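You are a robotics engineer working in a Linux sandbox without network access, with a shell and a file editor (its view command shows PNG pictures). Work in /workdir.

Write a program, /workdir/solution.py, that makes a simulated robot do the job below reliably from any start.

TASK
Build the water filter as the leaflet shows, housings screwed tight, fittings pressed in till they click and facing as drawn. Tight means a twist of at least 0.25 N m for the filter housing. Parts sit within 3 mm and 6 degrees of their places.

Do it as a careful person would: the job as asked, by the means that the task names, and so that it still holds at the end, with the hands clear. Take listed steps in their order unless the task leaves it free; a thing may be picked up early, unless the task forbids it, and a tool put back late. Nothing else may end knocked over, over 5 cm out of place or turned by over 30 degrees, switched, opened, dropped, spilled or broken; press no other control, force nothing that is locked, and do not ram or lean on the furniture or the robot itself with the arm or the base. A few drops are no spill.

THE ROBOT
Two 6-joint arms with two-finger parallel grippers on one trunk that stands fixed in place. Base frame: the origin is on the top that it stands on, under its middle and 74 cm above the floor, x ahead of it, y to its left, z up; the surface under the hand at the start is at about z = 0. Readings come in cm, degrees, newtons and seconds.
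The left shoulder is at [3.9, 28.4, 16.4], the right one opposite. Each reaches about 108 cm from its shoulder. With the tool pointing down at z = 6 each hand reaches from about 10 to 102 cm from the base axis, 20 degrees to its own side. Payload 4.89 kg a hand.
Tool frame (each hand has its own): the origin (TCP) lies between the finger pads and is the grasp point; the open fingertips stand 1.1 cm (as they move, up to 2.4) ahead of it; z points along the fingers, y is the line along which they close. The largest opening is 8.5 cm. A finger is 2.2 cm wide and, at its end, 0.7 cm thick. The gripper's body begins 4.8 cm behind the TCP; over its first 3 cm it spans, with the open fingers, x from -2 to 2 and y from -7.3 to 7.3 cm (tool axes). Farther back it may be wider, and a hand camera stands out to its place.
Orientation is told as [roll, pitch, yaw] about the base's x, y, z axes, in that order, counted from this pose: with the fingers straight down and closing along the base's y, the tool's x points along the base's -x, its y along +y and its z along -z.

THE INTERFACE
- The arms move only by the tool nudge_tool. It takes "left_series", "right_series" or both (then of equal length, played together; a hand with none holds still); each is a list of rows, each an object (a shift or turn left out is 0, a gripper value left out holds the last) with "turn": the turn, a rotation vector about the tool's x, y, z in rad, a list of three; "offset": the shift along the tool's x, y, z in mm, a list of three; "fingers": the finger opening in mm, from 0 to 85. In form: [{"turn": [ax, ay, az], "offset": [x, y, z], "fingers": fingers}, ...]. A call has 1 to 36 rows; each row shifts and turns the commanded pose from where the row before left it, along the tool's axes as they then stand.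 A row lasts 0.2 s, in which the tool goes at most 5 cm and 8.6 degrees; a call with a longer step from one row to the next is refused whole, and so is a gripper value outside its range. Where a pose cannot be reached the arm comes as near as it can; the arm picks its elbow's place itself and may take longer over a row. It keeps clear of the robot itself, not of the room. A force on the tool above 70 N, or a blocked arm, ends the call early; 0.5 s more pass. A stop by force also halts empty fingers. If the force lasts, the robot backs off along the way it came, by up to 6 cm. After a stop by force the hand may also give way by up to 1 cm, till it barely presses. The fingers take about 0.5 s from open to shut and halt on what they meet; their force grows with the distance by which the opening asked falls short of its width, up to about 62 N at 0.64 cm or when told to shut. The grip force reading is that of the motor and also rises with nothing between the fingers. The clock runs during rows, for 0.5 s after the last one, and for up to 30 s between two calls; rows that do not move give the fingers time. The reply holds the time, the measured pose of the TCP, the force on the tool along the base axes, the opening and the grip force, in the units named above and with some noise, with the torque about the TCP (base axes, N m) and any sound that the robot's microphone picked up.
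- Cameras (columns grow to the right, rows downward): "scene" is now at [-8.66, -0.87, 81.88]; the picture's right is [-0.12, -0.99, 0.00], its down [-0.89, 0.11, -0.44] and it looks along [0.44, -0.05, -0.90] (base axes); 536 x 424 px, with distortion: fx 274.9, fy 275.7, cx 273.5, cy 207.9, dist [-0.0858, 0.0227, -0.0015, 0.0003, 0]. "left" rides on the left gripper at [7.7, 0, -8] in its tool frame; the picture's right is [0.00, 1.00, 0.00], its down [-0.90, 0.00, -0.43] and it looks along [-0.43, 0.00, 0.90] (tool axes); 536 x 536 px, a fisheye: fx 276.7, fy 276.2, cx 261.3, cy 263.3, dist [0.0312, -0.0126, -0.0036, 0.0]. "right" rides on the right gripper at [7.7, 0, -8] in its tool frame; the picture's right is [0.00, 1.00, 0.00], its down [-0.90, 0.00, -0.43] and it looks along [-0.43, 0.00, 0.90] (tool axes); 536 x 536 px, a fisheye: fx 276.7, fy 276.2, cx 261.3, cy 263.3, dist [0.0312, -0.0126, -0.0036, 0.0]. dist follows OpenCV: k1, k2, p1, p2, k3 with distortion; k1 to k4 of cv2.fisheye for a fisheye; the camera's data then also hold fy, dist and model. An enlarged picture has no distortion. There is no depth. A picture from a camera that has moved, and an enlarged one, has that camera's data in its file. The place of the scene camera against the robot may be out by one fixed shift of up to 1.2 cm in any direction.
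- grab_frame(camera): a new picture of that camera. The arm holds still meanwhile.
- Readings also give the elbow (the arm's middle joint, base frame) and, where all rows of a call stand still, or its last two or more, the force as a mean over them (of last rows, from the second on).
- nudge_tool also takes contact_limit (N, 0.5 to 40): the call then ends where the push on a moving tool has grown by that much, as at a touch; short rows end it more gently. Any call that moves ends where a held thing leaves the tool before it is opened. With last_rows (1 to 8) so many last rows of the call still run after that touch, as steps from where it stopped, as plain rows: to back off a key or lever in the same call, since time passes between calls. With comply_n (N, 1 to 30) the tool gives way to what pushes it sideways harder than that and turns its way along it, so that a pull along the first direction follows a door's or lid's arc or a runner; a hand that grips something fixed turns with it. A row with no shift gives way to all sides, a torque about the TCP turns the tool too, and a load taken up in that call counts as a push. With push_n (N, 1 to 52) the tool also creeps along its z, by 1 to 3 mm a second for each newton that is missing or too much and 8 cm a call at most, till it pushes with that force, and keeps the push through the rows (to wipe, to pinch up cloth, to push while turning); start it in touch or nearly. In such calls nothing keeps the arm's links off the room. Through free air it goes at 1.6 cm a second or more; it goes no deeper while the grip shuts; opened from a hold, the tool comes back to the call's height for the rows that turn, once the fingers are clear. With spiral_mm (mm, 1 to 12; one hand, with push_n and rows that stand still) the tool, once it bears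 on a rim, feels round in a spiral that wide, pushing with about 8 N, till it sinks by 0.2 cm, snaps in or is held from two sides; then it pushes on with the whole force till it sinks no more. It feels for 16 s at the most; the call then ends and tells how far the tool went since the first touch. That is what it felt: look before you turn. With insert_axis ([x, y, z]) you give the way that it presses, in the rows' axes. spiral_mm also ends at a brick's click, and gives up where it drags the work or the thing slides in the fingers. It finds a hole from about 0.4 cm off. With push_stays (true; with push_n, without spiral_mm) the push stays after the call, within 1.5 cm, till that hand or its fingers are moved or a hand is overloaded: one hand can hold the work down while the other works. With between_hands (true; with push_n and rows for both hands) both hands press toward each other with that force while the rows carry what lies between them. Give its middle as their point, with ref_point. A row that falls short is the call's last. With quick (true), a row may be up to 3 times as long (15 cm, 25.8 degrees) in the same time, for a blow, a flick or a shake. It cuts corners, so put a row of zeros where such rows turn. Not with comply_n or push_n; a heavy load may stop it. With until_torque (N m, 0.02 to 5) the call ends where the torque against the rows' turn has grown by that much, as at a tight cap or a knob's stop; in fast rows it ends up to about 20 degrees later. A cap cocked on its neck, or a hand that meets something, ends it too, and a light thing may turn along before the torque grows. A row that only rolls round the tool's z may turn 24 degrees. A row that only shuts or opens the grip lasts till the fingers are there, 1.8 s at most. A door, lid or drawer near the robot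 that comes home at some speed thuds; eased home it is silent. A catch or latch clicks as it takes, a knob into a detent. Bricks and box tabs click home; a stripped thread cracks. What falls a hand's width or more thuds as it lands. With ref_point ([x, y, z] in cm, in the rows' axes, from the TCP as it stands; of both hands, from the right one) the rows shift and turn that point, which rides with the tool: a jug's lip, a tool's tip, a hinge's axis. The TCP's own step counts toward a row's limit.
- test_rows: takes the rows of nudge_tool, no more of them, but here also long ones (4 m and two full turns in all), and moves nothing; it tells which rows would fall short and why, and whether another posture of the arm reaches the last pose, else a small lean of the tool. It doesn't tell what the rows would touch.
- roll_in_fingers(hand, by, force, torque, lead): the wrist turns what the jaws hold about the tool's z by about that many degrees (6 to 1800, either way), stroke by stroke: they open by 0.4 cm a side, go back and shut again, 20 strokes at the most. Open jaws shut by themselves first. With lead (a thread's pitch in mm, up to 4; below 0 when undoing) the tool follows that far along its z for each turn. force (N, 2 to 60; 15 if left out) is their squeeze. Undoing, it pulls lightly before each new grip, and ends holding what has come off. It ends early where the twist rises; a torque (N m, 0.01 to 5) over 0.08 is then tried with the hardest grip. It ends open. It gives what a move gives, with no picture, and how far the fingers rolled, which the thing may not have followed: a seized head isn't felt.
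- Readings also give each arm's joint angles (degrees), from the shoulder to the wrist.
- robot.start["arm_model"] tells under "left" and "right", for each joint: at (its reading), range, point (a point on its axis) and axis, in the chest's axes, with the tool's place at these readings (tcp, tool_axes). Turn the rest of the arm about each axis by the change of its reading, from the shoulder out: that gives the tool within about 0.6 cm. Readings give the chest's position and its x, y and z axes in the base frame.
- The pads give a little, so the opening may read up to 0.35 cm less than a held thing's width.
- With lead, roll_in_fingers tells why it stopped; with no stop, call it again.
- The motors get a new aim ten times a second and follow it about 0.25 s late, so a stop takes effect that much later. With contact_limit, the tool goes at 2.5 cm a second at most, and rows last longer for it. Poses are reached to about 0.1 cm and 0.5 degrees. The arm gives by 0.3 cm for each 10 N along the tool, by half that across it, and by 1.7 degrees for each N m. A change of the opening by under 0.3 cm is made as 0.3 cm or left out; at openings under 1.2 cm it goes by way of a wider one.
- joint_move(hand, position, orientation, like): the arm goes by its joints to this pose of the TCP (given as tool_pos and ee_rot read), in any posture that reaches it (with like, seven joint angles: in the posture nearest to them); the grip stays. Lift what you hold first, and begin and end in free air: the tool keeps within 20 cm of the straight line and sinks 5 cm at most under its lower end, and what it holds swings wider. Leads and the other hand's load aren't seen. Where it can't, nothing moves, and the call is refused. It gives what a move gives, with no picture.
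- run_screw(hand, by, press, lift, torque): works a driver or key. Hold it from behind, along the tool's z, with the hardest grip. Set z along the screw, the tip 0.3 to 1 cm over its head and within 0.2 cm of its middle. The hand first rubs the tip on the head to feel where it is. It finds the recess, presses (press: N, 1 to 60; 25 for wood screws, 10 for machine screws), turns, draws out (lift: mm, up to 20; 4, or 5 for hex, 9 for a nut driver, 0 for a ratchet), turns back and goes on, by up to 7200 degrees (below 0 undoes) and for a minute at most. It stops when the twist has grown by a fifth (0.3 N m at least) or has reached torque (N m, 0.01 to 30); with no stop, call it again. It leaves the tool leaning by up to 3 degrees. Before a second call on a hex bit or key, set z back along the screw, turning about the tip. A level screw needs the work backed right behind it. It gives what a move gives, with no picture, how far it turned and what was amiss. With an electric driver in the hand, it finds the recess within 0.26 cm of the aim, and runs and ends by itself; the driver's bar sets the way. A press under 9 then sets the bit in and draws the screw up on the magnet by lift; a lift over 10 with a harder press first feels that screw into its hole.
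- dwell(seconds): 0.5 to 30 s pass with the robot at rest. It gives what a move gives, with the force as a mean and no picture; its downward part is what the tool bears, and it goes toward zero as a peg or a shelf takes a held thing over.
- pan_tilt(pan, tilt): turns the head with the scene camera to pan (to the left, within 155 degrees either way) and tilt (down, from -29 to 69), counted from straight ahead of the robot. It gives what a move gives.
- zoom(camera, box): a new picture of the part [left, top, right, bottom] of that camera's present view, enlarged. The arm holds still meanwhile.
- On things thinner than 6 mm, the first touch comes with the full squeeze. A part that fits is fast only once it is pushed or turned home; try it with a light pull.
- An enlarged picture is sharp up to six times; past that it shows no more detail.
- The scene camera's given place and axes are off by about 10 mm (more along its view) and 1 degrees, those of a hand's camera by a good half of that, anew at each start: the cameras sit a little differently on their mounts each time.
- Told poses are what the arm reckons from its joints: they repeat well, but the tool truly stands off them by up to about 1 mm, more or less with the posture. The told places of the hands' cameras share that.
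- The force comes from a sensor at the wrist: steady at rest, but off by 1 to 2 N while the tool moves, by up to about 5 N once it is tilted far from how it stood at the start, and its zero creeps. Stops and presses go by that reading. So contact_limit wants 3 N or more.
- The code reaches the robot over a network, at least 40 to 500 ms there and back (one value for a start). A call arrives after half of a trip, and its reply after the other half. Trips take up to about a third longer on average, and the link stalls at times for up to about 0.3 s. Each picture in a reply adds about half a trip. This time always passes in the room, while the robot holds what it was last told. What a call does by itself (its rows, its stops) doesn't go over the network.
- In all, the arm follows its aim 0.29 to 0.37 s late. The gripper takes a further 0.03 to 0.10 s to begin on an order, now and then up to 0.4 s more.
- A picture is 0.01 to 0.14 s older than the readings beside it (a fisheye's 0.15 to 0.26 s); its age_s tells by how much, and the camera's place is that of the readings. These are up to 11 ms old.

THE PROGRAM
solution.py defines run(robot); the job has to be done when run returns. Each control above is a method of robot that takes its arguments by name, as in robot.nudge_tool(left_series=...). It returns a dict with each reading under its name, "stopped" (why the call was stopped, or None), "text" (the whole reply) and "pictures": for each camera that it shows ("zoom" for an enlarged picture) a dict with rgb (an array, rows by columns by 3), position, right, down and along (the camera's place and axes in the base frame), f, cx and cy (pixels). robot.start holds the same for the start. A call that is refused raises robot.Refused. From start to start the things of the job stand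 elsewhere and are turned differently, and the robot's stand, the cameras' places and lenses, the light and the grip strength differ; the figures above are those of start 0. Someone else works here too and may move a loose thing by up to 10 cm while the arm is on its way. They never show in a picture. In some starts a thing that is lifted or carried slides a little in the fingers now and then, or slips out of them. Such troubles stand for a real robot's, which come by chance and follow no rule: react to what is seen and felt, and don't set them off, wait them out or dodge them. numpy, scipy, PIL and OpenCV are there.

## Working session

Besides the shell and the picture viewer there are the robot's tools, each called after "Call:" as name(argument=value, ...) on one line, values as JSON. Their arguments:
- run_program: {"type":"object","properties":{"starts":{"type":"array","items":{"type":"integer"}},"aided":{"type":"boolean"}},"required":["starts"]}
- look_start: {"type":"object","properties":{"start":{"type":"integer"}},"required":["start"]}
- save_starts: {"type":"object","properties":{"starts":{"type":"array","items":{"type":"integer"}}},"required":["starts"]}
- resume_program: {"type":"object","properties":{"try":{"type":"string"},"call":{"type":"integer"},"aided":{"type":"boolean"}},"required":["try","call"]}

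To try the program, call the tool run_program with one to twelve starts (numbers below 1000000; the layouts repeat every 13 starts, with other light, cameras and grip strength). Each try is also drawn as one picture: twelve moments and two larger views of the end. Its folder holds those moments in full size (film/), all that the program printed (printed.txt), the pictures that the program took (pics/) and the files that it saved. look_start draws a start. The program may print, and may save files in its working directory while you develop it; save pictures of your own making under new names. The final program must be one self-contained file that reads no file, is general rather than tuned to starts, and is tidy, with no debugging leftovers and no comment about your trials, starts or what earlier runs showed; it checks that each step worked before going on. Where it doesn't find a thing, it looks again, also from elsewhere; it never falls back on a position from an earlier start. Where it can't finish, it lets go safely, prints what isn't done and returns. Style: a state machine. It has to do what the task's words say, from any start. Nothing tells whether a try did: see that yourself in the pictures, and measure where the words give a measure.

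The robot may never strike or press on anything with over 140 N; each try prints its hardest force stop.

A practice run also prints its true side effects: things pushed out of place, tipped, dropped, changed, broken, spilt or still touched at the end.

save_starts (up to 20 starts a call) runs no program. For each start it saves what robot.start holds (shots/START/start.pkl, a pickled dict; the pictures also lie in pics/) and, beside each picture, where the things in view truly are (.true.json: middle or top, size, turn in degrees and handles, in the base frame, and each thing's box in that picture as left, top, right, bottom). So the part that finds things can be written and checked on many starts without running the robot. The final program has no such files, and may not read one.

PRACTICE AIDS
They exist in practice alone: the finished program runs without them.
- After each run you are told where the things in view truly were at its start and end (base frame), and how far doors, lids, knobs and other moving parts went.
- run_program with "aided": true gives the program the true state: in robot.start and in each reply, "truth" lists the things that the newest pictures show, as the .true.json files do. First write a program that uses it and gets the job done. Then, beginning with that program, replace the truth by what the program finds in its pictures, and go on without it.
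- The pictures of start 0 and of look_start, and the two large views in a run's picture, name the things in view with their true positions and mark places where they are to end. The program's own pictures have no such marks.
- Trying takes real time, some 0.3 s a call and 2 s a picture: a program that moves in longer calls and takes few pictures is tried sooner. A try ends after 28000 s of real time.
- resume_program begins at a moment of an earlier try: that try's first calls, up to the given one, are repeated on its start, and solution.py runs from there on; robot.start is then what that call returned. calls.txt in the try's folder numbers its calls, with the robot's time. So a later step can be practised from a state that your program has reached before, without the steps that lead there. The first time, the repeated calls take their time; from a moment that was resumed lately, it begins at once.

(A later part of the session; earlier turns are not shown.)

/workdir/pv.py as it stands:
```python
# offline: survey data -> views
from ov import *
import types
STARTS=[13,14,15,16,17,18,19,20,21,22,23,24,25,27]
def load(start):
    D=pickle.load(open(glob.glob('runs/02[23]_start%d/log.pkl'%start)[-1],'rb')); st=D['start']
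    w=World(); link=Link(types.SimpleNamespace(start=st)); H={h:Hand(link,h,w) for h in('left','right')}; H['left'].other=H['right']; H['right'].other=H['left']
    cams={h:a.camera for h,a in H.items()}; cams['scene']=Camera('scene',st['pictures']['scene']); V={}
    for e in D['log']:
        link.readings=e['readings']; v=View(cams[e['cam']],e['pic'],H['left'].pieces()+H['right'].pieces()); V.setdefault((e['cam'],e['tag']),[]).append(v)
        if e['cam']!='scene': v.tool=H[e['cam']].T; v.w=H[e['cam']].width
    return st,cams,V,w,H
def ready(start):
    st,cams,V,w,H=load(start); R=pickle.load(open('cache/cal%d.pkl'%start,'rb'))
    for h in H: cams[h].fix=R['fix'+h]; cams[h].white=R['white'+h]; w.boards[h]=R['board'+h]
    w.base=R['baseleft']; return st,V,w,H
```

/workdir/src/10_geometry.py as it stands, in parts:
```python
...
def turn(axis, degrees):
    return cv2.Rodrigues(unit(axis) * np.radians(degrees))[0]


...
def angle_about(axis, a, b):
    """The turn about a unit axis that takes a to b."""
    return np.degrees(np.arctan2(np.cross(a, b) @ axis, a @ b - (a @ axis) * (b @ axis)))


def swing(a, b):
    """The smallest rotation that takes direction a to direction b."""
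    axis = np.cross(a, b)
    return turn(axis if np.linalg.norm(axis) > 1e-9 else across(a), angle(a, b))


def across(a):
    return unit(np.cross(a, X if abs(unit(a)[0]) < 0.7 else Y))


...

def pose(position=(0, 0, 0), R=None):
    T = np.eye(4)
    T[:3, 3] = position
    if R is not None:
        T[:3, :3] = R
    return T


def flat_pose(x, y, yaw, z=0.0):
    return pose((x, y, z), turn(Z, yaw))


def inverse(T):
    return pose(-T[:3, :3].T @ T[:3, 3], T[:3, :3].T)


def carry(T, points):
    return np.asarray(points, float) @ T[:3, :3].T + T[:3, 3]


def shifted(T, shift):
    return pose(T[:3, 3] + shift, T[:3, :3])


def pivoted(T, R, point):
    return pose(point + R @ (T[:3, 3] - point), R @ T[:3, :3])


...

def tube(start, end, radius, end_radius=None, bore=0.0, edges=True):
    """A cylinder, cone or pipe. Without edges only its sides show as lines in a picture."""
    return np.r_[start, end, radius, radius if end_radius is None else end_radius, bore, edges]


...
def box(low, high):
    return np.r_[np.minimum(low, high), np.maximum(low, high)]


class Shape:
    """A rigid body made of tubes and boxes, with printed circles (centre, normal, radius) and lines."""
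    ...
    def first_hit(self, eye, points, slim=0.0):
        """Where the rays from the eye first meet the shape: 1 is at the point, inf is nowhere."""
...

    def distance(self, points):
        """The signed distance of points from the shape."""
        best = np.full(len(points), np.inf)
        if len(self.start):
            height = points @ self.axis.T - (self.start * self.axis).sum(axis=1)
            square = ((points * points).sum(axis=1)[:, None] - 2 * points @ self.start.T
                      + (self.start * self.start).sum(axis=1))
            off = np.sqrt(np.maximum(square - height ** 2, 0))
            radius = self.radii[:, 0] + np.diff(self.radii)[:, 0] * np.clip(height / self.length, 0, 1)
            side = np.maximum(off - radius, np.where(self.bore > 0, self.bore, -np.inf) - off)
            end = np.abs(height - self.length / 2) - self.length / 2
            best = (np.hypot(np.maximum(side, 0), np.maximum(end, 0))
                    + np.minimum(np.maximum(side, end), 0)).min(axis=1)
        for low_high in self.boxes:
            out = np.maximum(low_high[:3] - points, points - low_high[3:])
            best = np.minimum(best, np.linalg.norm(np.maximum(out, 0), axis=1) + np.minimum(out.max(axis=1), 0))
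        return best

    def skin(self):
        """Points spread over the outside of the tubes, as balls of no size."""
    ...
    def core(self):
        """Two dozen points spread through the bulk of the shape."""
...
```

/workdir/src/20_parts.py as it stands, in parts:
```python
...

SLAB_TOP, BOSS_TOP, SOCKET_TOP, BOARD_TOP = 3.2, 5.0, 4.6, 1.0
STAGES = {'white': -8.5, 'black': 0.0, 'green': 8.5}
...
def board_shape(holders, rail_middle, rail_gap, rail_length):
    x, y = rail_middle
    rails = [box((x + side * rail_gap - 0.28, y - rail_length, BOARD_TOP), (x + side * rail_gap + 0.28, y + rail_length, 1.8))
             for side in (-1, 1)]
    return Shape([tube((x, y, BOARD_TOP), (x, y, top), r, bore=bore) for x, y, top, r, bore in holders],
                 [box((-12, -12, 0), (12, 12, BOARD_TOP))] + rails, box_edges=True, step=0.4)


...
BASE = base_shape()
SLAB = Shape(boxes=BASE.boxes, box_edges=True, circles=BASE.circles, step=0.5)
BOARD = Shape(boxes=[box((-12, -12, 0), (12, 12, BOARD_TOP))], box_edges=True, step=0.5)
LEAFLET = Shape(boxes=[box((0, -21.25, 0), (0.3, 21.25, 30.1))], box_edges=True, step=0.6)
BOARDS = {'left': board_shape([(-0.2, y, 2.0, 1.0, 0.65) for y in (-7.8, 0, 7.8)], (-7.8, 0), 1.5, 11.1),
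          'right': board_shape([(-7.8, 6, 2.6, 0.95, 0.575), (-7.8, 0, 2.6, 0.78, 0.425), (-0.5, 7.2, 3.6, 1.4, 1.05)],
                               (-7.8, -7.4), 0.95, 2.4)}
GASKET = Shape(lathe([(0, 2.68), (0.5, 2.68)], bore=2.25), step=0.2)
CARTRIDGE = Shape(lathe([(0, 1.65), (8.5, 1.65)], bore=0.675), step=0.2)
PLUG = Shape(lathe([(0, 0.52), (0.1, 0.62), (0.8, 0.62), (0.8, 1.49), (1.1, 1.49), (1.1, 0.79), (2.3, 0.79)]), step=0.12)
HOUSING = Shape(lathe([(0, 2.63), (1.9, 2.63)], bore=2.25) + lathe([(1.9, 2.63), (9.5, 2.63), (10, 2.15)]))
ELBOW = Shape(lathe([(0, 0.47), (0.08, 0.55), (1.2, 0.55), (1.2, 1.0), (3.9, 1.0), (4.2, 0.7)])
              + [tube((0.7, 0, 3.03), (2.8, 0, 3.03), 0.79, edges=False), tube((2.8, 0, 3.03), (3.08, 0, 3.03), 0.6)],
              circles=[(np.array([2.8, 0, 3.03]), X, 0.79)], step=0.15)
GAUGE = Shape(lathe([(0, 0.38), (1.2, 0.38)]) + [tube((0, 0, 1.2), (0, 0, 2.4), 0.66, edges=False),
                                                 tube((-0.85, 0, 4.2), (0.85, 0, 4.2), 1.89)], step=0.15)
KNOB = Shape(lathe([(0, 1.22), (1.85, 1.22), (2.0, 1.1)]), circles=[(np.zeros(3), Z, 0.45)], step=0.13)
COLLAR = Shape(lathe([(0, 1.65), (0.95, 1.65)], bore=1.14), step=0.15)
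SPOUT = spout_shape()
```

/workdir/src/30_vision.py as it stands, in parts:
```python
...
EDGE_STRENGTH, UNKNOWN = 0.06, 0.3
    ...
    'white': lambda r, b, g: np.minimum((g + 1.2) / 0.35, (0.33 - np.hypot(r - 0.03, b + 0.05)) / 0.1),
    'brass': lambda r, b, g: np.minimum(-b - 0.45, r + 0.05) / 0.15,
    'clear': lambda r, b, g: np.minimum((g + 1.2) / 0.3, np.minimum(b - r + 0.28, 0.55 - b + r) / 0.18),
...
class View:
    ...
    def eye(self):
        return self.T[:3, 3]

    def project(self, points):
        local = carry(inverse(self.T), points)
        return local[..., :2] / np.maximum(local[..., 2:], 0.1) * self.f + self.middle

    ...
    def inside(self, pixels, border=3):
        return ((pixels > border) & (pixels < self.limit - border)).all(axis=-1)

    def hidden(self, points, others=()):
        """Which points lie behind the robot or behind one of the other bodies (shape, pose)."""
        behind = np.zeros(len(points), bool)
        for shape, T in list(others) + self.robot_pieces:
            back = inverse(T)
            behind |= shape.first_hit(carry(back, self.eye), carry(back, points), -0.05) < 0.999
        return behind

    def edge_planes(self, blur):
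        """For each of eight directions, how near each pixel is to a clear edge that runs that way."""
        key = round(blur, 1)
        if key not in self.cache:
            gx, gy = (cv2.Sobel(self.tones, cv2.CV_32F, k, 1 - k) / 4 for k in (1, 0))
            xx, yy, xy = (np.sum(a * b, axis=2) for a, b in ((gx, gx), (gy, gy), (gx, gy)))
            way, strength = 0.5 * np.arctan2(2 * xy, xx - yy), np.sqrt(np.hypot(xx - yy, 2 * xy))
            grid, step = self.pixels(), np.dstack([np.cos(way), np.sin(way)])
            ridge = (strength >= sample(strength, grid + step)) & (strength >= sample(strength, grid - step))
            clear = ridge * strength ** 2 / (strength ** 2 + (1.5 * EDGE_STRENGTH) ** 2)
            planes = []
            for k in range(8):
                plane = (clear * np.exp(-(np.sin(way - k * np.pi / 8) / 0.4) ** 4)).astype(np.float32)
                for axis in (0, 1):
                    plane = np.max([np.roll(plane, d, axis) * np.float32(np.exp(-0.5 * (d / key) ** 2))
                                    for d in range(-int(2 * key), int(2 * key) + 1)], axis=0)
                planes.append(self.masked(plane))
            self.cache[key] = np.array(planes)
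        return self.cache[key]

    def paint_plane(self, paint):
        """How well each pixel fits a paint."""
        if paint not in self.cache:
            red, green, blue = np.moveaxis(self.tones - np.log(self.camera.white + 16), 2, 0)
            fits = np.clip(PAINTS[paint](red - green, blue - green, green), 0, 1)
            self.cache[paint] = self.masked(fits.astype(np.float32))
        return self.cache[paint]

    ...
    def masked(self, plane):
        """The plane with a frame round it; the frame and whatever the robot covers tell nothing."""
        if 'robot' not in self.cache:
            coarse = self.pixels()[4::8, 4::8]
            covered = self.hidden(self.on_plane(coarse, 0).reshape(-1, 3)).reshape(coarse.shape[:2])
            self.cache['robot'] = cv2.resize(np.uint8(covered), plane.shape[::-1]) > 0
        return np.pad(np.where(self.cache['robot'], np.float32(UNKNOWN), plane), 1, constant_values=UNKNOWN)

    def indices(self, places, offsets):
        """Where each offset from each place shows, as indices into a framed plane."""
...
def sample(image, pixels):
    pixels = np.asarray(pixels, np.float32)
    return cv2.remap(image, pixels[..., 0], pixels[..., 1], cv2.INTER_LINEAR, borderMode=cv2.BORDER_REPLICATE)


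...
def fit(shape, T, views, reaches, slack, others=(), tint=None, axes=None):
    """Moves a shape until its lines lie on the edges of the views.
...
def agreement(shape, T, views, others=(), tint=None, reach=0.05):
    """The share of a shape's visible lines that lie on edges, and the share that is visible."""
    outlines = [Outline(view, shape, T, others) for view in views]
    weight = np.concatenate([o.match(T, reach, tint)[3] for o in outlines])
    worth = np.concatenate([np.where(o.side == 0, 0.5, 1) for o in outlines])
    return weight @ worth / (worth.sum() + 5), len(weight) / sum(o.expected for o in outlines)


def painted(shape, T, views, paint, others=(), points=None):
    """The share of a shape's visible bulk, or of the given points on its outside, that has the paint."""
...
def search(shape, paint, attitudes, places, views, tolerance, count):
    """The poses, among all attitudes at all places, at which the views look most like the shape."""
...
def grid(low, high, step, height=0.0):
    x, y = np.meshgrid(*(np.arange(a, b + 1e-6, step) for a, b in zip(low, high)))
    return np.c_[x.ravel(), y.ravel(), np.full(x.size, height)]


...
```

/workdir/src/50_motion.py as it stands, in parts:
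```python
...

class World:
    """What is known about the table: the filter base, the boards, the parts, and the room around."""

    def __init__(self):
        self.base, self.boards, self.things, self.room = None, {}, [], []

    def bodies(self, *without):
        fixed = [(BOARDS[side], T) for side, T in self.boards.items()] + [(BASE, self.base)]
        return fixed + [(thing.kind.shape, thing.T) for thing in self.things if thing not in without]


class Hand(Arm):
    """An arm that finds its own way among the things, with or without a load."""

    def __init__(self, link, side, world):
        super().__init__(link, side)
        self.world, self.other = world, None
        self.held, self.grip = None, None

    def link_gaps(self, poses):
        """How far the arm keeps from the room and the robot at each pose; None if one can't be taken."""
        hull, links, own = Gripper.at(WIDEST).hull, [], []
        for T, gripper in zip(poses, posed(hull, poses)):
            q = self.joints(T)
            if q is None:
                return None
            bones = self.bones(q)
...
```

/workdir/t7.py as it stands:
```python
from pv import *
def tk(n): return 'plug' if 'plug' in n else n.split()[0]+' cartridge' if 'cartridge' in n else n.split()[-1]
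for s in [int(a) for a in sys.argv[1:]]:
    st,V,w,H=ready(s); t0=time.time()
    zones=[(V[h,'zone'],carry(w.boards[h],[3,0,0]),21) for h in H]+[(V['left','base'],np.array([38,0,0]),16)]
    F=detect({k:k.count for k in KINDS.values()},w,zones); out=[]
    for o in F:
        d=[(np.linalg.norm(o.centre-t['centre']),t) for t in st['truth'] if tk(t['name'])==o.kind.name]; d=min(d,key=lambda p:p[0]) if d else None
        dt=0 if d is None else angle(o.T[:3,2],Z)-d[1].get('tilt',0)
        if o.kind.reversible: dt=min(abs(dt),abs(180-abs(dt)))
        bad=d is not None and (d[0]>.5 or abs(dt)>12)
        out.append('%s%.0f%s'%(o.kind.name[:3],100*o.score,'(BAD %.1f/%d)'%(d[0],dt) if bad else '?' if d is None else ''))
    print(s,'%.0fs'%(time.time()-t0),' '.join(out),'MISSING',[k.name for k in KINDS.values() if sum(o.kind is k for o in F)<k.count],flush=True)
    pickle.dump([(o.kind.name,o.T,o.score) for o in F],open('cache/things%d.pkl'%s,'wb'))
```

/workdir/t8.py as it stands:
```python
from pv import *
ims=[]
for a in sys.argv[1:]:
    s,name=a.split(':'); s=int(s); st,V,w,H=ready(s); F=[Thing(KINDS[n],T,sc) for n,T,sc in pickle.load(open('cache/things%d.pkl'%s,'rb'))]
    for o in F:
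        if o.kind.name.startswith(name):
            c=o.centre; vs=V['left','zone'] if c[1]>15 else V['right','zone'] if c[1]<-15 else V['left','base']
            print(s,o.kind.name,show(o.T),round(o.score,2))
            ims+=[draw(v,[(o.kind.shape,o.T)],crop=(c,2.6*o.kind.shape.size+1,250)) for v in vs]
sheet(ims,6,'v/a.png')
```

View /workdir/v/a.png

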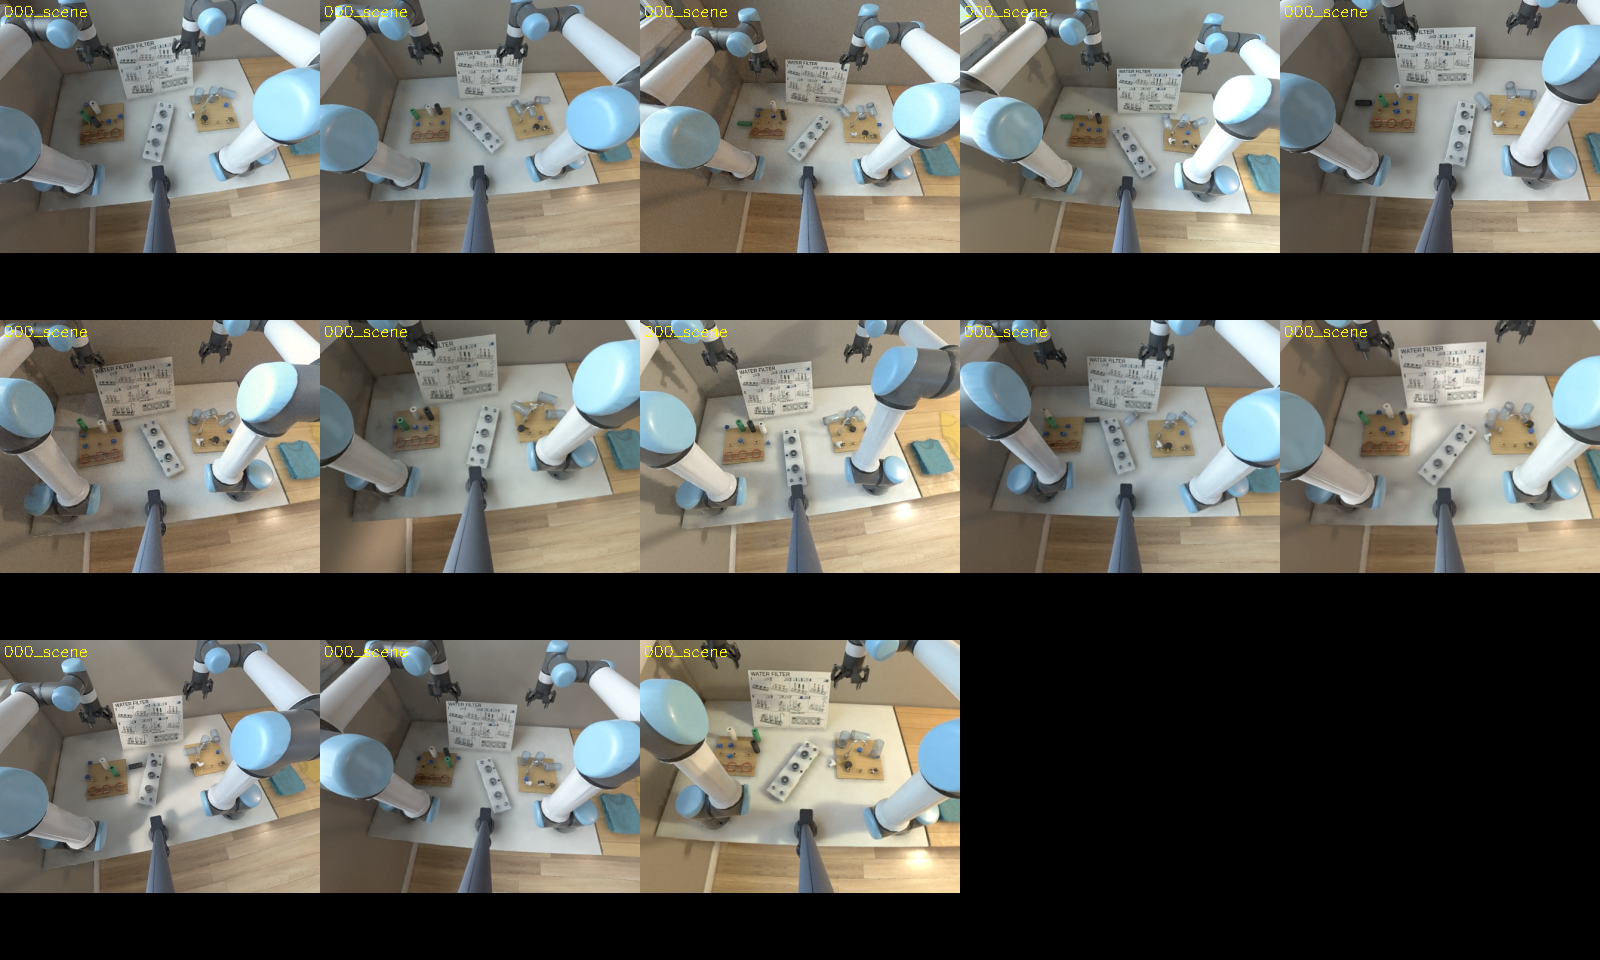

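```bash
cd /workdir && python3 - <<'EOF'
s=open('src/10_geometry.py').read()
s=s.replace('''    def distance(self, points):
        """The signed distance of points from the shape."""''','''    def distance(self, points, filled=False):
        """The signed distance of points from the shape; filled takes its pipes as solid."""''')
s=s.replace("np.where(self.bore > 0, self.bore, -np.inf) - off","np.where((self.bore > 0) & (not filled), self.bore, -np.inf) - off")
s=s.replace('''def pose(position''','''def tilt(T):
    """How far a pose's z leans from straight up; also for a stack of poses."""
    return np.degrees(np.arccos(np.clip(T[..., 2, 2], -1, 1)))


def pose(position''',1)
s=s.replace('''def tube(start''','''def raised(T, height):
    return shifted(T, Z * height)


def backed(T, distance):
    """T drawn back along its own z."""
    return shifted(T, -distance * T[:3, 2])


def ring(centre, axis, radius):
    return np.array([centre + radius * turn(axis, a) @ across(axis) for a in range(0, 360, 30)])


def tube(start''',1)
open('src/10_geometry.py','w').write(s)

s=open('src/20_parts.py').read()
s=s.replace("SLAB = Shape(boxes=BASE.boxes, box_edges=True, circles=BASE.circles, step=0.5)\n","")
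s=s.replace("SLAB_TOP, BOSS_TOP, SOCKET_TOP, BOARD_TOP = 3.2, 5.0, 4.6, 1.0","SLAB_TOP, BOSS_TOP, SOCKET_TOP, BOARD_TOP, RAIL_TOP = 3.2, 5.0, 4.6, 1.0, 1.8")
s=s.replace('''    rails = [box((x + side * rail_gap - 0.28, y - rail_length, BOARD_TOP), (x + side * rail_gap + 0.28, y + rail_length, 1.8))
             for side in (-1, 1)]''','''    rails = [box((x + side * rail_gap - 0.28, y - rail_length, BOARD_TOP),
                 (x + side * rail_gap + 0.28, y + rail_length, RAIL_TOP)) for side in (-1, 1)]''')
open('src/20_parts.py','w').write(s)

s=open('src/30_vision.py').read()
s=s.replace("np.minimum(-b - 0.45, r + 0.05) / 0.15","np.minimum(-b - 0.52, r + 0.05) / 0.15")
a=s.index("    def edge_planes("); b=s.index("    def paint_plane(")
s=s[:a]+'''    def edge_planes(self, blur):
        """For each of eight directions, how near each pixel is to a clear edge that runs that way."""
        key = round(2 * blur) / 2
        if key not in self.cache:
            gx, gy = (cv2.Sobel(self.tones, cv2.CV_32F, k, 1 - k) / 4 for k in (1, 0))
            xx, yy, xy = (np.sum(a * b, axis=2) for a, b in ((gx, gx), (gy, gy), (gx, gy)))
            way, strength = 0.5 * np.arctan2(2 * xy, xx - yy), np.sqrt(np.hypot(xx - yy, 2 * xy))
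            pixels, step = self.pixels(), np.dstack([np.cos(way), np.sin(way)])
            ridge = (strength >= sample(strength, pixels + step)) & (strength >= sample(strength, pixels - step))
            clear = ridge * strength ** 2 / (strength ** 2 + (1.5 * EDGE_STRENGTH) ** 2)
            planes, skip = [], 1 + int(key / 4)
            for k in range(8):
                plane = (clear * np.exp(-(np.sin(way - k * np.pi / 8) / 0.4) ** 4)).astype(np.float32)
                plane = cv2.dilate(plane, np.ones((skip, skip)))[skip // 2::skip, skip // 2::skip]
                for axis in (0, 1):
                    plane = np.max([np.roll(plane, d, axis) * np.float32(np.exp(-0.5 * (d * skip / key) ** 2))
                                    for d in range(-int(2 * key / skip), int(2 * key / skip) + 1)], axis=0)
                planes.append(self.masked(cv2.resize(plane, clear.shape[::-1])))
            self.cache[key] = np.array(planes)
        return self.cache[key]

'''+s[b:]
open('src/30_vision.py','w').write(s)
EOF
cat > src/35_finding.py <<'EOF'
# --------------------------------------------------------------------------- finding the parts

FOUND = 0.5
SPINS = np.array([flat_pose(0, 0, yaw) for yaw in range(0, 360, 15)])


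class Kind:
    """A sort of part.

    rests are the ways (tilt, spin about its own axis) in which it tends to lie, marks are (paint,
    points) on its outside, and lookalikes are moves in its own frame that hardly change its outline."""

    def __init__(self, name, shape, paint, count, rests, tint=None, marks=(), lookalikes=(),
                 is_round=True, reversible=False):
        self.name, self.shape, self.paint, self.count, self.tint = name, shape, paint, count, tint
        self.rests, self.marks, self.lookalikes = rests, marks, lookalikes
        self.is_round, self.reversible = is_round, reversible
        self.tolerance = float(np.clip(0.08 * shape.size, 0.2, 0.35))

    def resting(self, R):
        """The part turned by R, with its middle over the origin and its lowest point at height 0."""
        return pose(-np.r_[(R @ self.shape.centre)[:2], (self.shape.skin()[:, :3] @ R[2]).min()], R)

    def attitudes(self, any_way=False):
        """The attitudes that are worth a try in a search."""
        step = np.clip(np.degrees(3 * self.tolerance / self.shape.size), 10, 30) * (1.3 if any_way else 1)
        rests, found = self.rests, []
        if any_way:
            leans = np.linspace(0, 180, 1 + 2 * int(np.ceil(90 / step)))
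            rests = [(lean, spin) for lean in leans[leans <= (90 if self.reversible else 180)]
                     for spin in ([0] if self.is_round or lean % 180 == 0 else np.arange(0, 360, 45))]
        for lean, spin in rests:
            span = 180 if self.reversible and lean == 90 else 360
            count = max(1, round(span / step * (np.sin(np.radians(lean)) if self.is_round else 1)))
            found += [self.resting(turn(Z, yaw) @ turn(Y, lean) @ turn(Z, spin))
                      for yaw in np.linspace(0, span, count, endpoint=False)]
        return found

    def score(self, T, views, others=()):
        """How well the part at T fits the views: about 0.75 where it is, under 0.45 where it isn't."""
        on_edges, visible = agreement(self.shape, T, views, others, self.tint)
        score = on_edges * min(1, 0.35 + painted(self.shape, T, views, self.paint, others)) * min(1, 0.6 + visible)
        for paint, points in self.marks:
            score *= min(1, 0.7 + 0.5 * painted(self.shape, T, views, paint, others, points))
        return score

    def refine(self, T, views, others=()):
        """The part that the views show near T."""
        slack = [2 * self.tolerance] * 3 + [np.degrees(2 * self.tolerance / self.shape.size)] * 3
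        T = fit(self.shape, T, views, [self.tolerance, self.tolerance / 2, 0.1, 0.06, 0.04], slack, others, self.tint)
        return Thing(self, T, self.score(T, views, others))

    def best_reading(self, thing, views, others):
        """The thing, or the lookalike of it that fits better, set straight if it stands."""
        rivals = sorted((thing.T @ move for move in self.lookalikes), key=lambda T: -self.score(T, views, others))
        thing = max([thing] + [self.refine(T, views, others) for T in rivals[:3]], key=lambda t: t.score)
        T = thing.T @ end_for_end(self.shape.centre) if self.reversible and tilt(thing.T) > 90 else thing.T
        if tilt(T) < 2 + 4 / self.shape.size:
            T = pivoted(T, swing(T[:3, 2], Z), carry(T, self.shape.centre))
            level = min((0, BOARD_TOP, RAIL_TOP, SLAB_TOP), key=lambda z: abs(z - T[2, 3]))
            if abs(level - T[2, 3]) < (0.35 if self.reversible else 0.1):
                T = raised(T, level - T[2, 3])
            T = fit(self.shape, T, views, [0.1, 0.05], (0.3, 0.3, 0, 0, 0, 3), others, self.tint)
        return Thing(self, T, thing.score)


class Thing:
    """One part. In the filter it has a seat; on the table it has a tally of the grasps that failed on it."""

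    def __init__(self, kind, T, score):
        self.kind, self.T, self.score = kind, T, score
        self.seat, self.failed = None, []

    @property
    def centre(self):
        return carry(self.T, self.kind.shape.centre)

    @property
    def body(self):
        return self.kind.shape, self.T

    def stances(self):
        """All poses that put the part just where it is."""
        kind, T = self.kind, self.T
        if not kind.is_round:
            return T[None]
        if tilt(T) > 1:
            T = T @ flat_pose(0, 0, angle_about(T[:3, 2], T[:3, 1], np.cross(Z, T[:3, 2])))
        ends = [T, T @ end_for_end(kind.shape.centre)] if kind.reversible and tilt(T) > 45 else [T]
        return np.concatenate([end @ SPINS for end in ends])


def end_for_end(point, axis=Y, degrees=180):
    return pivoted(np.eye(4), turn(axis, degrees), np.array(point, float))


RED, BLUE, GREEN, DARK = (1, -0.8, -0.3), (-1, -0.3, 0.8), (-1, 0.4, -0.1), (-1, -1, -1)
STANDING, LYING, UPSIDE_DOWN, DIAL = (0, 0), (90, 0), (180, 0), np.array([0, 0, 4.2])
KINDS = {kind.name: kind for kind in (
    Kind('gasket', GASKET, 'red', 3, [STANDING], RED, reversible=True),
    Kind('white cartridge', CARTRIDGE, 'white', 1, [STANDING, LYING], reversible=True),
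    Kind('black cartridge', CARTRIDGE, 'black', 1, [STANDING, LYING], DARK, reversible=True),
    Kind('green cartridge', CARTRIDGE, 'green', 1, [STANDING, LYING], GREEN, reversible=True),
    Kind('plug', PLUG, 'blue', 3, [(lean, 0) for lean in (0, 20, 42, 65, 95, 122, 150, 180)], BLUE,
         lookalikes=[end_for_end((0, 0, 0.95), axis) for axis in (X, Y)]),
    Kind('housing', HOUSING, 'clear', 3, [STANDING, UPSIDE_DOWN, (80, 0), LYING, (100, 0)],
         lookalikes=[end_for_end(HOUSING.centre)]),
    Kind('gauge', GAUGE, 'any', 1, [STANDING, LYING, (90, 180)], is_round=False,
         marks=[('brass', ring(1.8 * Z, Z, 0.67)), ('white', ring(DIAL + 0.86 * X, X, 1.0)),
                ('black', ring(DIAL - 0.86 * X, X, 1.0))],
         lookalikes=[end_for_end(DIAL, X, a) @ flat_pose(0, 0, b) for a in range(0, 360, 15) for b in (0, 180)]),
    Kind('elbow', ELBOW, 'white', 1, [STANDING, (90, 90), (90, -90)], is_round=False,
         marks=[('blue', ring((2.96, 0, 3.03), X, 0.61))], lookalikes=[end_for_end((0, 0, 3.03), X - Z)]),
    Kind('knob', KNOB, 'blue', 1, [(lean, 0) for lean in range(0, 181, 30)], BLUE, lookalikes=[end_for_end(KNOB.centre)]),
    Kind('collar', COLLAR, 'metal', 1, [STANDING], reversible=True),
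    Kind('spout', SPOUT, 'any', 1, [STANDING], is_round=False))}


def overlap(body, bodies, filled=False):
    """How deep the bulk of a body reaches into any of the others."""
    shape, T = body
    points = carry(T, np.vstack([shape.skin()[:, :3], shape.core()]))
    return -min(other.distance(carry(inverse(place), points), filled).min() for other, place in bodies)


def resting_places(kind, world, views, centre, span):
    """Points near the centre, on the table, the boards and the base, over which the views show the part's paint."""
    shape, table = kind.shape, grid(centre[:2] - span, centre[:2] + span, 1.2 * kind.tolerance)
    on_board = (BOARD_TOP, RAIL_TOP) if shape.extent[2] < 0.6 else (BOARD_TOP + 0.1,)
    bare, places = np.ones(len(table), bool), []
    for T, half, heights in [(T, (12, 12), on_board) for T in world.boards.values()] + [(world.base, (17, 4.8), [SLAB_TOP])]:
        outside = (np.abs(carry(inverse(T), table)[:, :2]) - half).max(axis=1)
        bare &= outside > -0.4 * shape.size
        places += [table[outside < 0.5] + Z * height for height in heights]
    places = np.vstack(places + [table[bare]])
    radius = shape.bore.min() + 0.2 if shape.bore.min() > 1 else 0.4 * shape.extent.min()
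    heights = np.unique(np.round([carry(A, shape.centre)[2] for A in kind.attitudes()]))
    offsets = np.vstack([ring(z * Z, Z, radius)[::2] for z in heights])
    seen = sum(view.inside(view.project(places)).astype(int) for view in views)
    paint = sum(view.paint_plane(kind.paint).ravel()[view.indices(places, offsets)].max(axis=1) > 0.6 for view in views)
    return places[(seen >= 2) & (paint >= 2)]


def detect(wanted, world, zones, any_way=False, instead_of=None):
    """Looks for the wanted parts {kind: how many} in the zones (views, centre, span), and returns those found.

    instead_of is a known thing that is being looked for anew."""
    known, offers, found = world.bodies(instead_of) + world.room, [], []
    parts = [thing.body for thing in world.things if thing is not instead_of] + world.room
    for (views, centre, span), (kind, count) in itertools.product(zones, wanted.items()):
        places = resting_places(kind, world, views, centre, span)
        seeds = [instead_of.T] if instead_of else []
        if len(places):
            seeds += search(kind.shape, kind.paint, kind.attitudes(any_way), places, views, kind.tolerance, 6 + 6 * count)
        things = [kind.refine(T, views, known) for T in seeds if overlap((kind.shape, T), known) < 1.2]
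        offers += [(thing, views) for thing in things if overlap(thing.body, parts, True) < 0.6]
    while offers:
        best, views = max(offers, key=lambda offer: offer[0].score)
        thing = best.kind.best_reading(best, views, known)
        if thing.score < FOUND:
            break
        found.append(thing)
        known.append(thing.body)
        offers = [(other, views) for other, views in offers if other is not best and other.score > FOUND - 0.15
                  and sum(t.kind is other.kind for t in found) < wanted[other.kind]
                  and overlap(other.body, [thing.body], True) < 0.55]
        for other, views in offers:
            if np.linalg.norm(other.centre - thing.centre) < 15:
                other.score = other.kind.score(other.T, views, known)
    return found
EOF
python3 - <<'EOF'
import re
s=open('/workdir/src/50_motion.py').read()
a=s.index('class World:'); b=s.index('class Hand(Arm):')
s=s[:a]+'''class World:
    """What is known about the table: the filter base, the boards, the parts, and the room around."""

    def __init__(self):
        self.base, self.boards, self.things, self.room = None, {}, [], []

    def bodies(self, *without):
        fixed = [(BOARDS[side], T) for side, T in self.boards.items()] + [(BASE, self.base)]
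        return fixed + [thing.body for thing in self.things if thing not in without]

    def move_base(self, T):
        """Takes a new pose for the base, and with it for the parts that sit in it."""
        for thing in self.things:
            if thing.seat:
                thing.T = T @ inverse(self.base) @ thing.T
        self.base = T

    def set_room(self, leaflet):
        """Shuts off the leaflet's stand, and what lies well beyond the leaflet and the boards."""
        left, right = max(self.boards['left'][1, 3] + 27, 56), self.boards['right'][1, 3] - 45
        walls = [box((-50, left, 0), (100, 120, 150)), box((-50, -120, 0), (100, right, 150)),
                 box((leaflet[0, 3] + 18, -120, 0), (120, 120, 150))]
        self.room = [(Shape(boxes=walls), np.eye(4)), (Shape(boxes=[box((-1, -22.5, -2), (16, 22.5, 31))]), leaflet)]


'''+s[b:]
open('/workdir/src/50_motion.py','w').write(s)
s=open('/workdir/pv.py').read()
s=s.replace("    w.base=R['baseleft']; return st,V,w,H","""    w.base=R['baseleft']
    if 'leaflet' not in R:
        v=V['scene','scene'][3]; C=search(LEAFLET,'any',[flat_pose(0,0,y)@pose(R=turn(Y,30)) for y in range(-30,31,3)],grid((44,-35),(72,35),.9),[v],.7,6)
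        C=[fit(LEAFLET,T,[v],[.8,.4,.2],(2,2,.3,.5,3,5)) for T in C]; R['leaflet']=shifted(max(C,key=lambda T:agreement(LEAFLET,T,[v],reach=.2)[0]),w.base[:3,3]-R['scene_base'][:3,3]); pickle.dump(R,open('cache/cal%d.pkl'%start,'wb'))
    w.set_room(R['leaflet']); return st,V,w,H""")
open('/workdir/pv.py','w').write(s)
EOF
(python3 t7.py 13 15 17 19 21 23 25 > cache/o0.txt 2>&1 &) ; python3 t7.py 14 16 18 20 22 24 27 > cache/o1.txt 2>&1; sleep 8; cat cache/o0.txt cache/o1.txt
```

```text
13 76s gre90 whi90 plu89 plu86 plu87 gau85 bla81 kno79? col79 gas76 gas76 spo75? gas75 hou66 elb66(BAD 43.1/2) hou65 hou64 MISSING []
15 72s bla91 plu87 plu87 plu87 kno86? whi85 gre84 gau85 col79 spo78? gas78 gas77 gas75 hou70 hou67 hou67 elb64 MISSING []
17 63s whi94 plu93 plu93 plu94 gau89 gre87 bla86 kno84? gas83 gas83 gas83 col82? spo77 hou75 hou72 hou73 elb70 MISSING []
19 70s bla91 plu88 whi85 plu88 gre84 plu89 kno83? gau82 col80 gas79 gas78 gas77 spo75? hou74 hou73 hou72 elb60 MISSING []
21 83s plu93 gre90 plu89 whi88 bla87 col86 gas85 elb85 gas85 hou84 spo84? kno87? gau82 gas81 plu73(BAD 0.4/178) hou73 hou70 MISSING []
23 73s plu90 whi89 plu88 gre87 plu87 kno87? bla84 gas82 gas81 gas80 spo79? gau79 col77 hou77 hou72 hou71 elb70 MISSING []
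14 77s plu92 bla91 whi91 plu89 kno88? col88 gre87 hou85 gas85 gas85 gas84 gau80 plu80(BAD 0.3/162) spo79? hou77 hou76 elb56(BAD 0.9/-26) MISSING []
16 71s plu90 plu89 bla87 kno87? whi86 plu84 hou81 col81 spo81? gre78 gas77 gas76 hou76 gas75 hou75 gau69 elb68 MISSING []
18 69s bla95 plu90 plu90 plu90 gre89 whi88 kno84? gas83 spo83? gau89 col83 gas80 gas80 hou76 hou75 hou73 elb67 MISSING []
20 71s plu91 bla89 whi89 plu89 plu90(BAD 0.3/171) col87 gre85 kno84? gas84 gas84 gas83 gau83 spo81? hou79 hou76 hou78 elb72 MISSING []
22 72s bla93 whi93 plu93 plu89 gre88 kno86? plu85 col85 gas84 gas84 gas83 spo82? hou82 gau86(BAD 1.3/1) hou76 hou70 elb68 MISSING []
24 67s whi90 gre90 plu88 plu89 plu88 bla87 kno85? col83 gas81 spo79? gas79 gas77 hou76 hou74 hou71 elb66 gau55(BAD 0.4/15) MISSING []
27 72s plu91 gre91 plu91 gau90 plu89(BAD 0.3/167) kno86? whi86 hou85 gas84 bla84 spo83? gas83 col82 gas81 hou78 hou77 elb61(BAD 0.4/-22) MISSING []
```

```bash
cd /workdir && cat > t9.py <<'EOF'
from pv import *
for s in STARTS:
    st,V,w,H=ready(s); F=[Thing(KINDS[n],T,sc) for n,T,sc in pickle.load(open('cache/things%d.pkl'%s,'rb'))]; w.things=F; line='%d'%s
    for o in F:
        if o.kind.name in('gauge','elbow'):
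            vs=V['right' if o.centre[1]<0 else 'left','zone']; oth=w.bodies(o); k=o.kind
            line+=' | %s %.2f/%.2f p%.2f'%((k.name,)+tuple(agreement(k.shape,o.T,vs,oth))+(painted(k.shape,o.T,vs,k.paint,oth),))
            for p,pts in k.marks:
                C=[]
                for v in vs:
                    P=carry(o.T,pts[k.shape.first_hit(carry(inverse(o.T),v.eye),pts,.05)>1]); P=P[~v.hidden(P,oth)]
                    if len(P): C.append(sample((v.tones-np.log(v.camera.white+16)).astype(np.float32),v.project(P)[None])[0])
                C=np.vstack(C) if C else np.zeros((1,3)); m=np.median(np.c_[C[:,0]-C[:,1],C[:,2]-C[:,1],C[:,1]],axis=0)
                line+=' %s%.2f(%d:%.1f,%.1f,%.1f)'%((p[:2],painted(k.shape,o.T,vs,p,oth,pts),len(C))+tuple(m))
    print(line)
EOF
python3 t9.py; python3 t8.py 22:gau 13:elb 24:gau 14:elb
```

```text
13 | gauge 0.85/0.82 p1.00 br0.89(24:0.3,-0.8,-0.8) wh0.70(1:0.0,0.0,0.0) bl0.99(36:0.1,-0.0,-1.2) | elbow 0.66/0.57 p0.92 bl0.70(1:0.0,0.0,0.0)
14 | gauge 0.87/0.94 p1.00 br0.44(23:0.2,-0.5,-0.5) wh0.70(1:0.0,0.0,0.0) bl0.67(36:0.0,0.0,-1.1) | elbow 0.58/0.37 p0.99 bl0.70(1:0.0,0.0,0.0)
15 | gauge 0.85/0.71 p1.00 br0.83(12:0.1,-0.8,-0.1) wh0.70(1:0.0,0.0,0.0) bl0.99(36:-0.0,0.0,-1.2) | elbow 0.77/0.87 p1.00 bl0.23(24:-0.0,0.2,-0.5)
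16 | gauge 0.89/0.86 p1.00 br0.68(3:0.4,-0.8,-0.7) wh0.98(12:0.1,-0.1,-0.0) bl0.15(19:0.2,-0.3,-0.9) | elbow 0.83/1.00 p1.00 bl0.22(22:0.0,0.1,-0.7)
17 | gauge 0.89/0.85 p1.00 br0.69(23:0.3,-0.7,-0.8) wh0.70(1:0.0,0.0,0.0) bl0.96(36:0.1,-0.0,-1.1) | elbow 0.86/1.00 p1.00 bl0.24(22:-0.1,0.2,-0.5)
18 | gauge 0.89/0.67 p1.00 br0.62(17:0.3,-0.7,-0.9) wh0.70(1:0.0,0.0,0.0) bl0.99(33:0.0,0.0,-1.2) | elbow 0.85/0.95 p1.00 bl0.18(23:0.0,0.1,-0.9)
19 | gauge 0.83/0.91 p1.00 br0.83(24:0.3,-0.8,-0.8) wh0.70(1:0.0,0.0,0.0) bl0.99(36:0.0,0.0,-1.2) | elbow 0.83/0.98 p1.00 bl0.04(23:0.0,0.1,-0.9)
20 | gauge 0.91/0.86 p1.00 br0.69(15:0.2,-0.8,-0.7) wh0.70(1:0.0,0.0,0.0) bl0.97(36:0.0,-0.0,-1.2) | elbow 0.86/1.00 p1.00 bl0.27(23:-0.1,0.2,-0.9)
21 | elbow 0.89/0.96 p1.00 bl0.52(21:-0.1,0.3,-0.7) | gauge 0.82/0.90 p0.99 br0.71(22:0.2,-0.7,-0.5) wh0.70(1:0.0,0.0,0.0) bl0.89(30:0.1,-0.0,-1.1)
22 | gauge 0.86/0.67 p1.00 br0.70(1:0.0,0.0,0.0) wh0.70(1:0.0,0.0,0.0) bl0.73(33:0.1,-0.0,-1.0) | elbow 0.82/0.94 p0.96 bl0.27(22:-0.0,0.1,-0.9)
23 | gauge 0.83/0.95 p0.99 br0.51(23:0.2,-0.6,-0.4) wh0.70(1:0.0,0.0,0.0) bl0.92(31:-0.0,0.0,-1.0) | elbow 0.85/0.96 p1.00 bl0.24(21:-0.0,0.1,-0.8)
24 | elbow 0.80/0.98 p1.00 bl0.28(24:-0.0,0.2,-0.5) | gauge 0.84/0.99 p1.00 br0.17(3:0.1,-0.1,-0.4) wh0.98(12:0.0,-0.0,-0.0) bl0.26(24:0.2,-0.3,-0.9)
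25 | gauge 0.85/0.79 p1.00 br0.70(1:0.0,0.0,0.0) wh0.70(1:0.0,0.0,0.0) bl0.86(36:-0.0,0.1,-1.1) | elbow 0.59/0.96 p1.00 bl0.04(16:-0.1,0.1,0.1)
27 | gauge 0.90/0.98 p1.00 br0.88(22:0.3,-0.8,-0.8) wh0.70(1:0.0,0.0,0.0) bl0.99(36:0.1,0.0,-1.2) | elbow 0.67/0.79 p1.00 bl0.41(14:-0.1,0.2,-0.9)
22 gauge [ 44.54 -43.26   1.98] tilt 91.0 yaw 42.3 0.86
13 elbow [32.01 21.18  2.03] tilt 92.5 yaw -91.0 0.66
24 gauge [ 24.22 -31.66   1.45] tilt 15.4 yaw 180.0 0.55
14 elbow [ 50.13 -36.28   1.57] tilt 97.0 yaw -162.5 0.56
```

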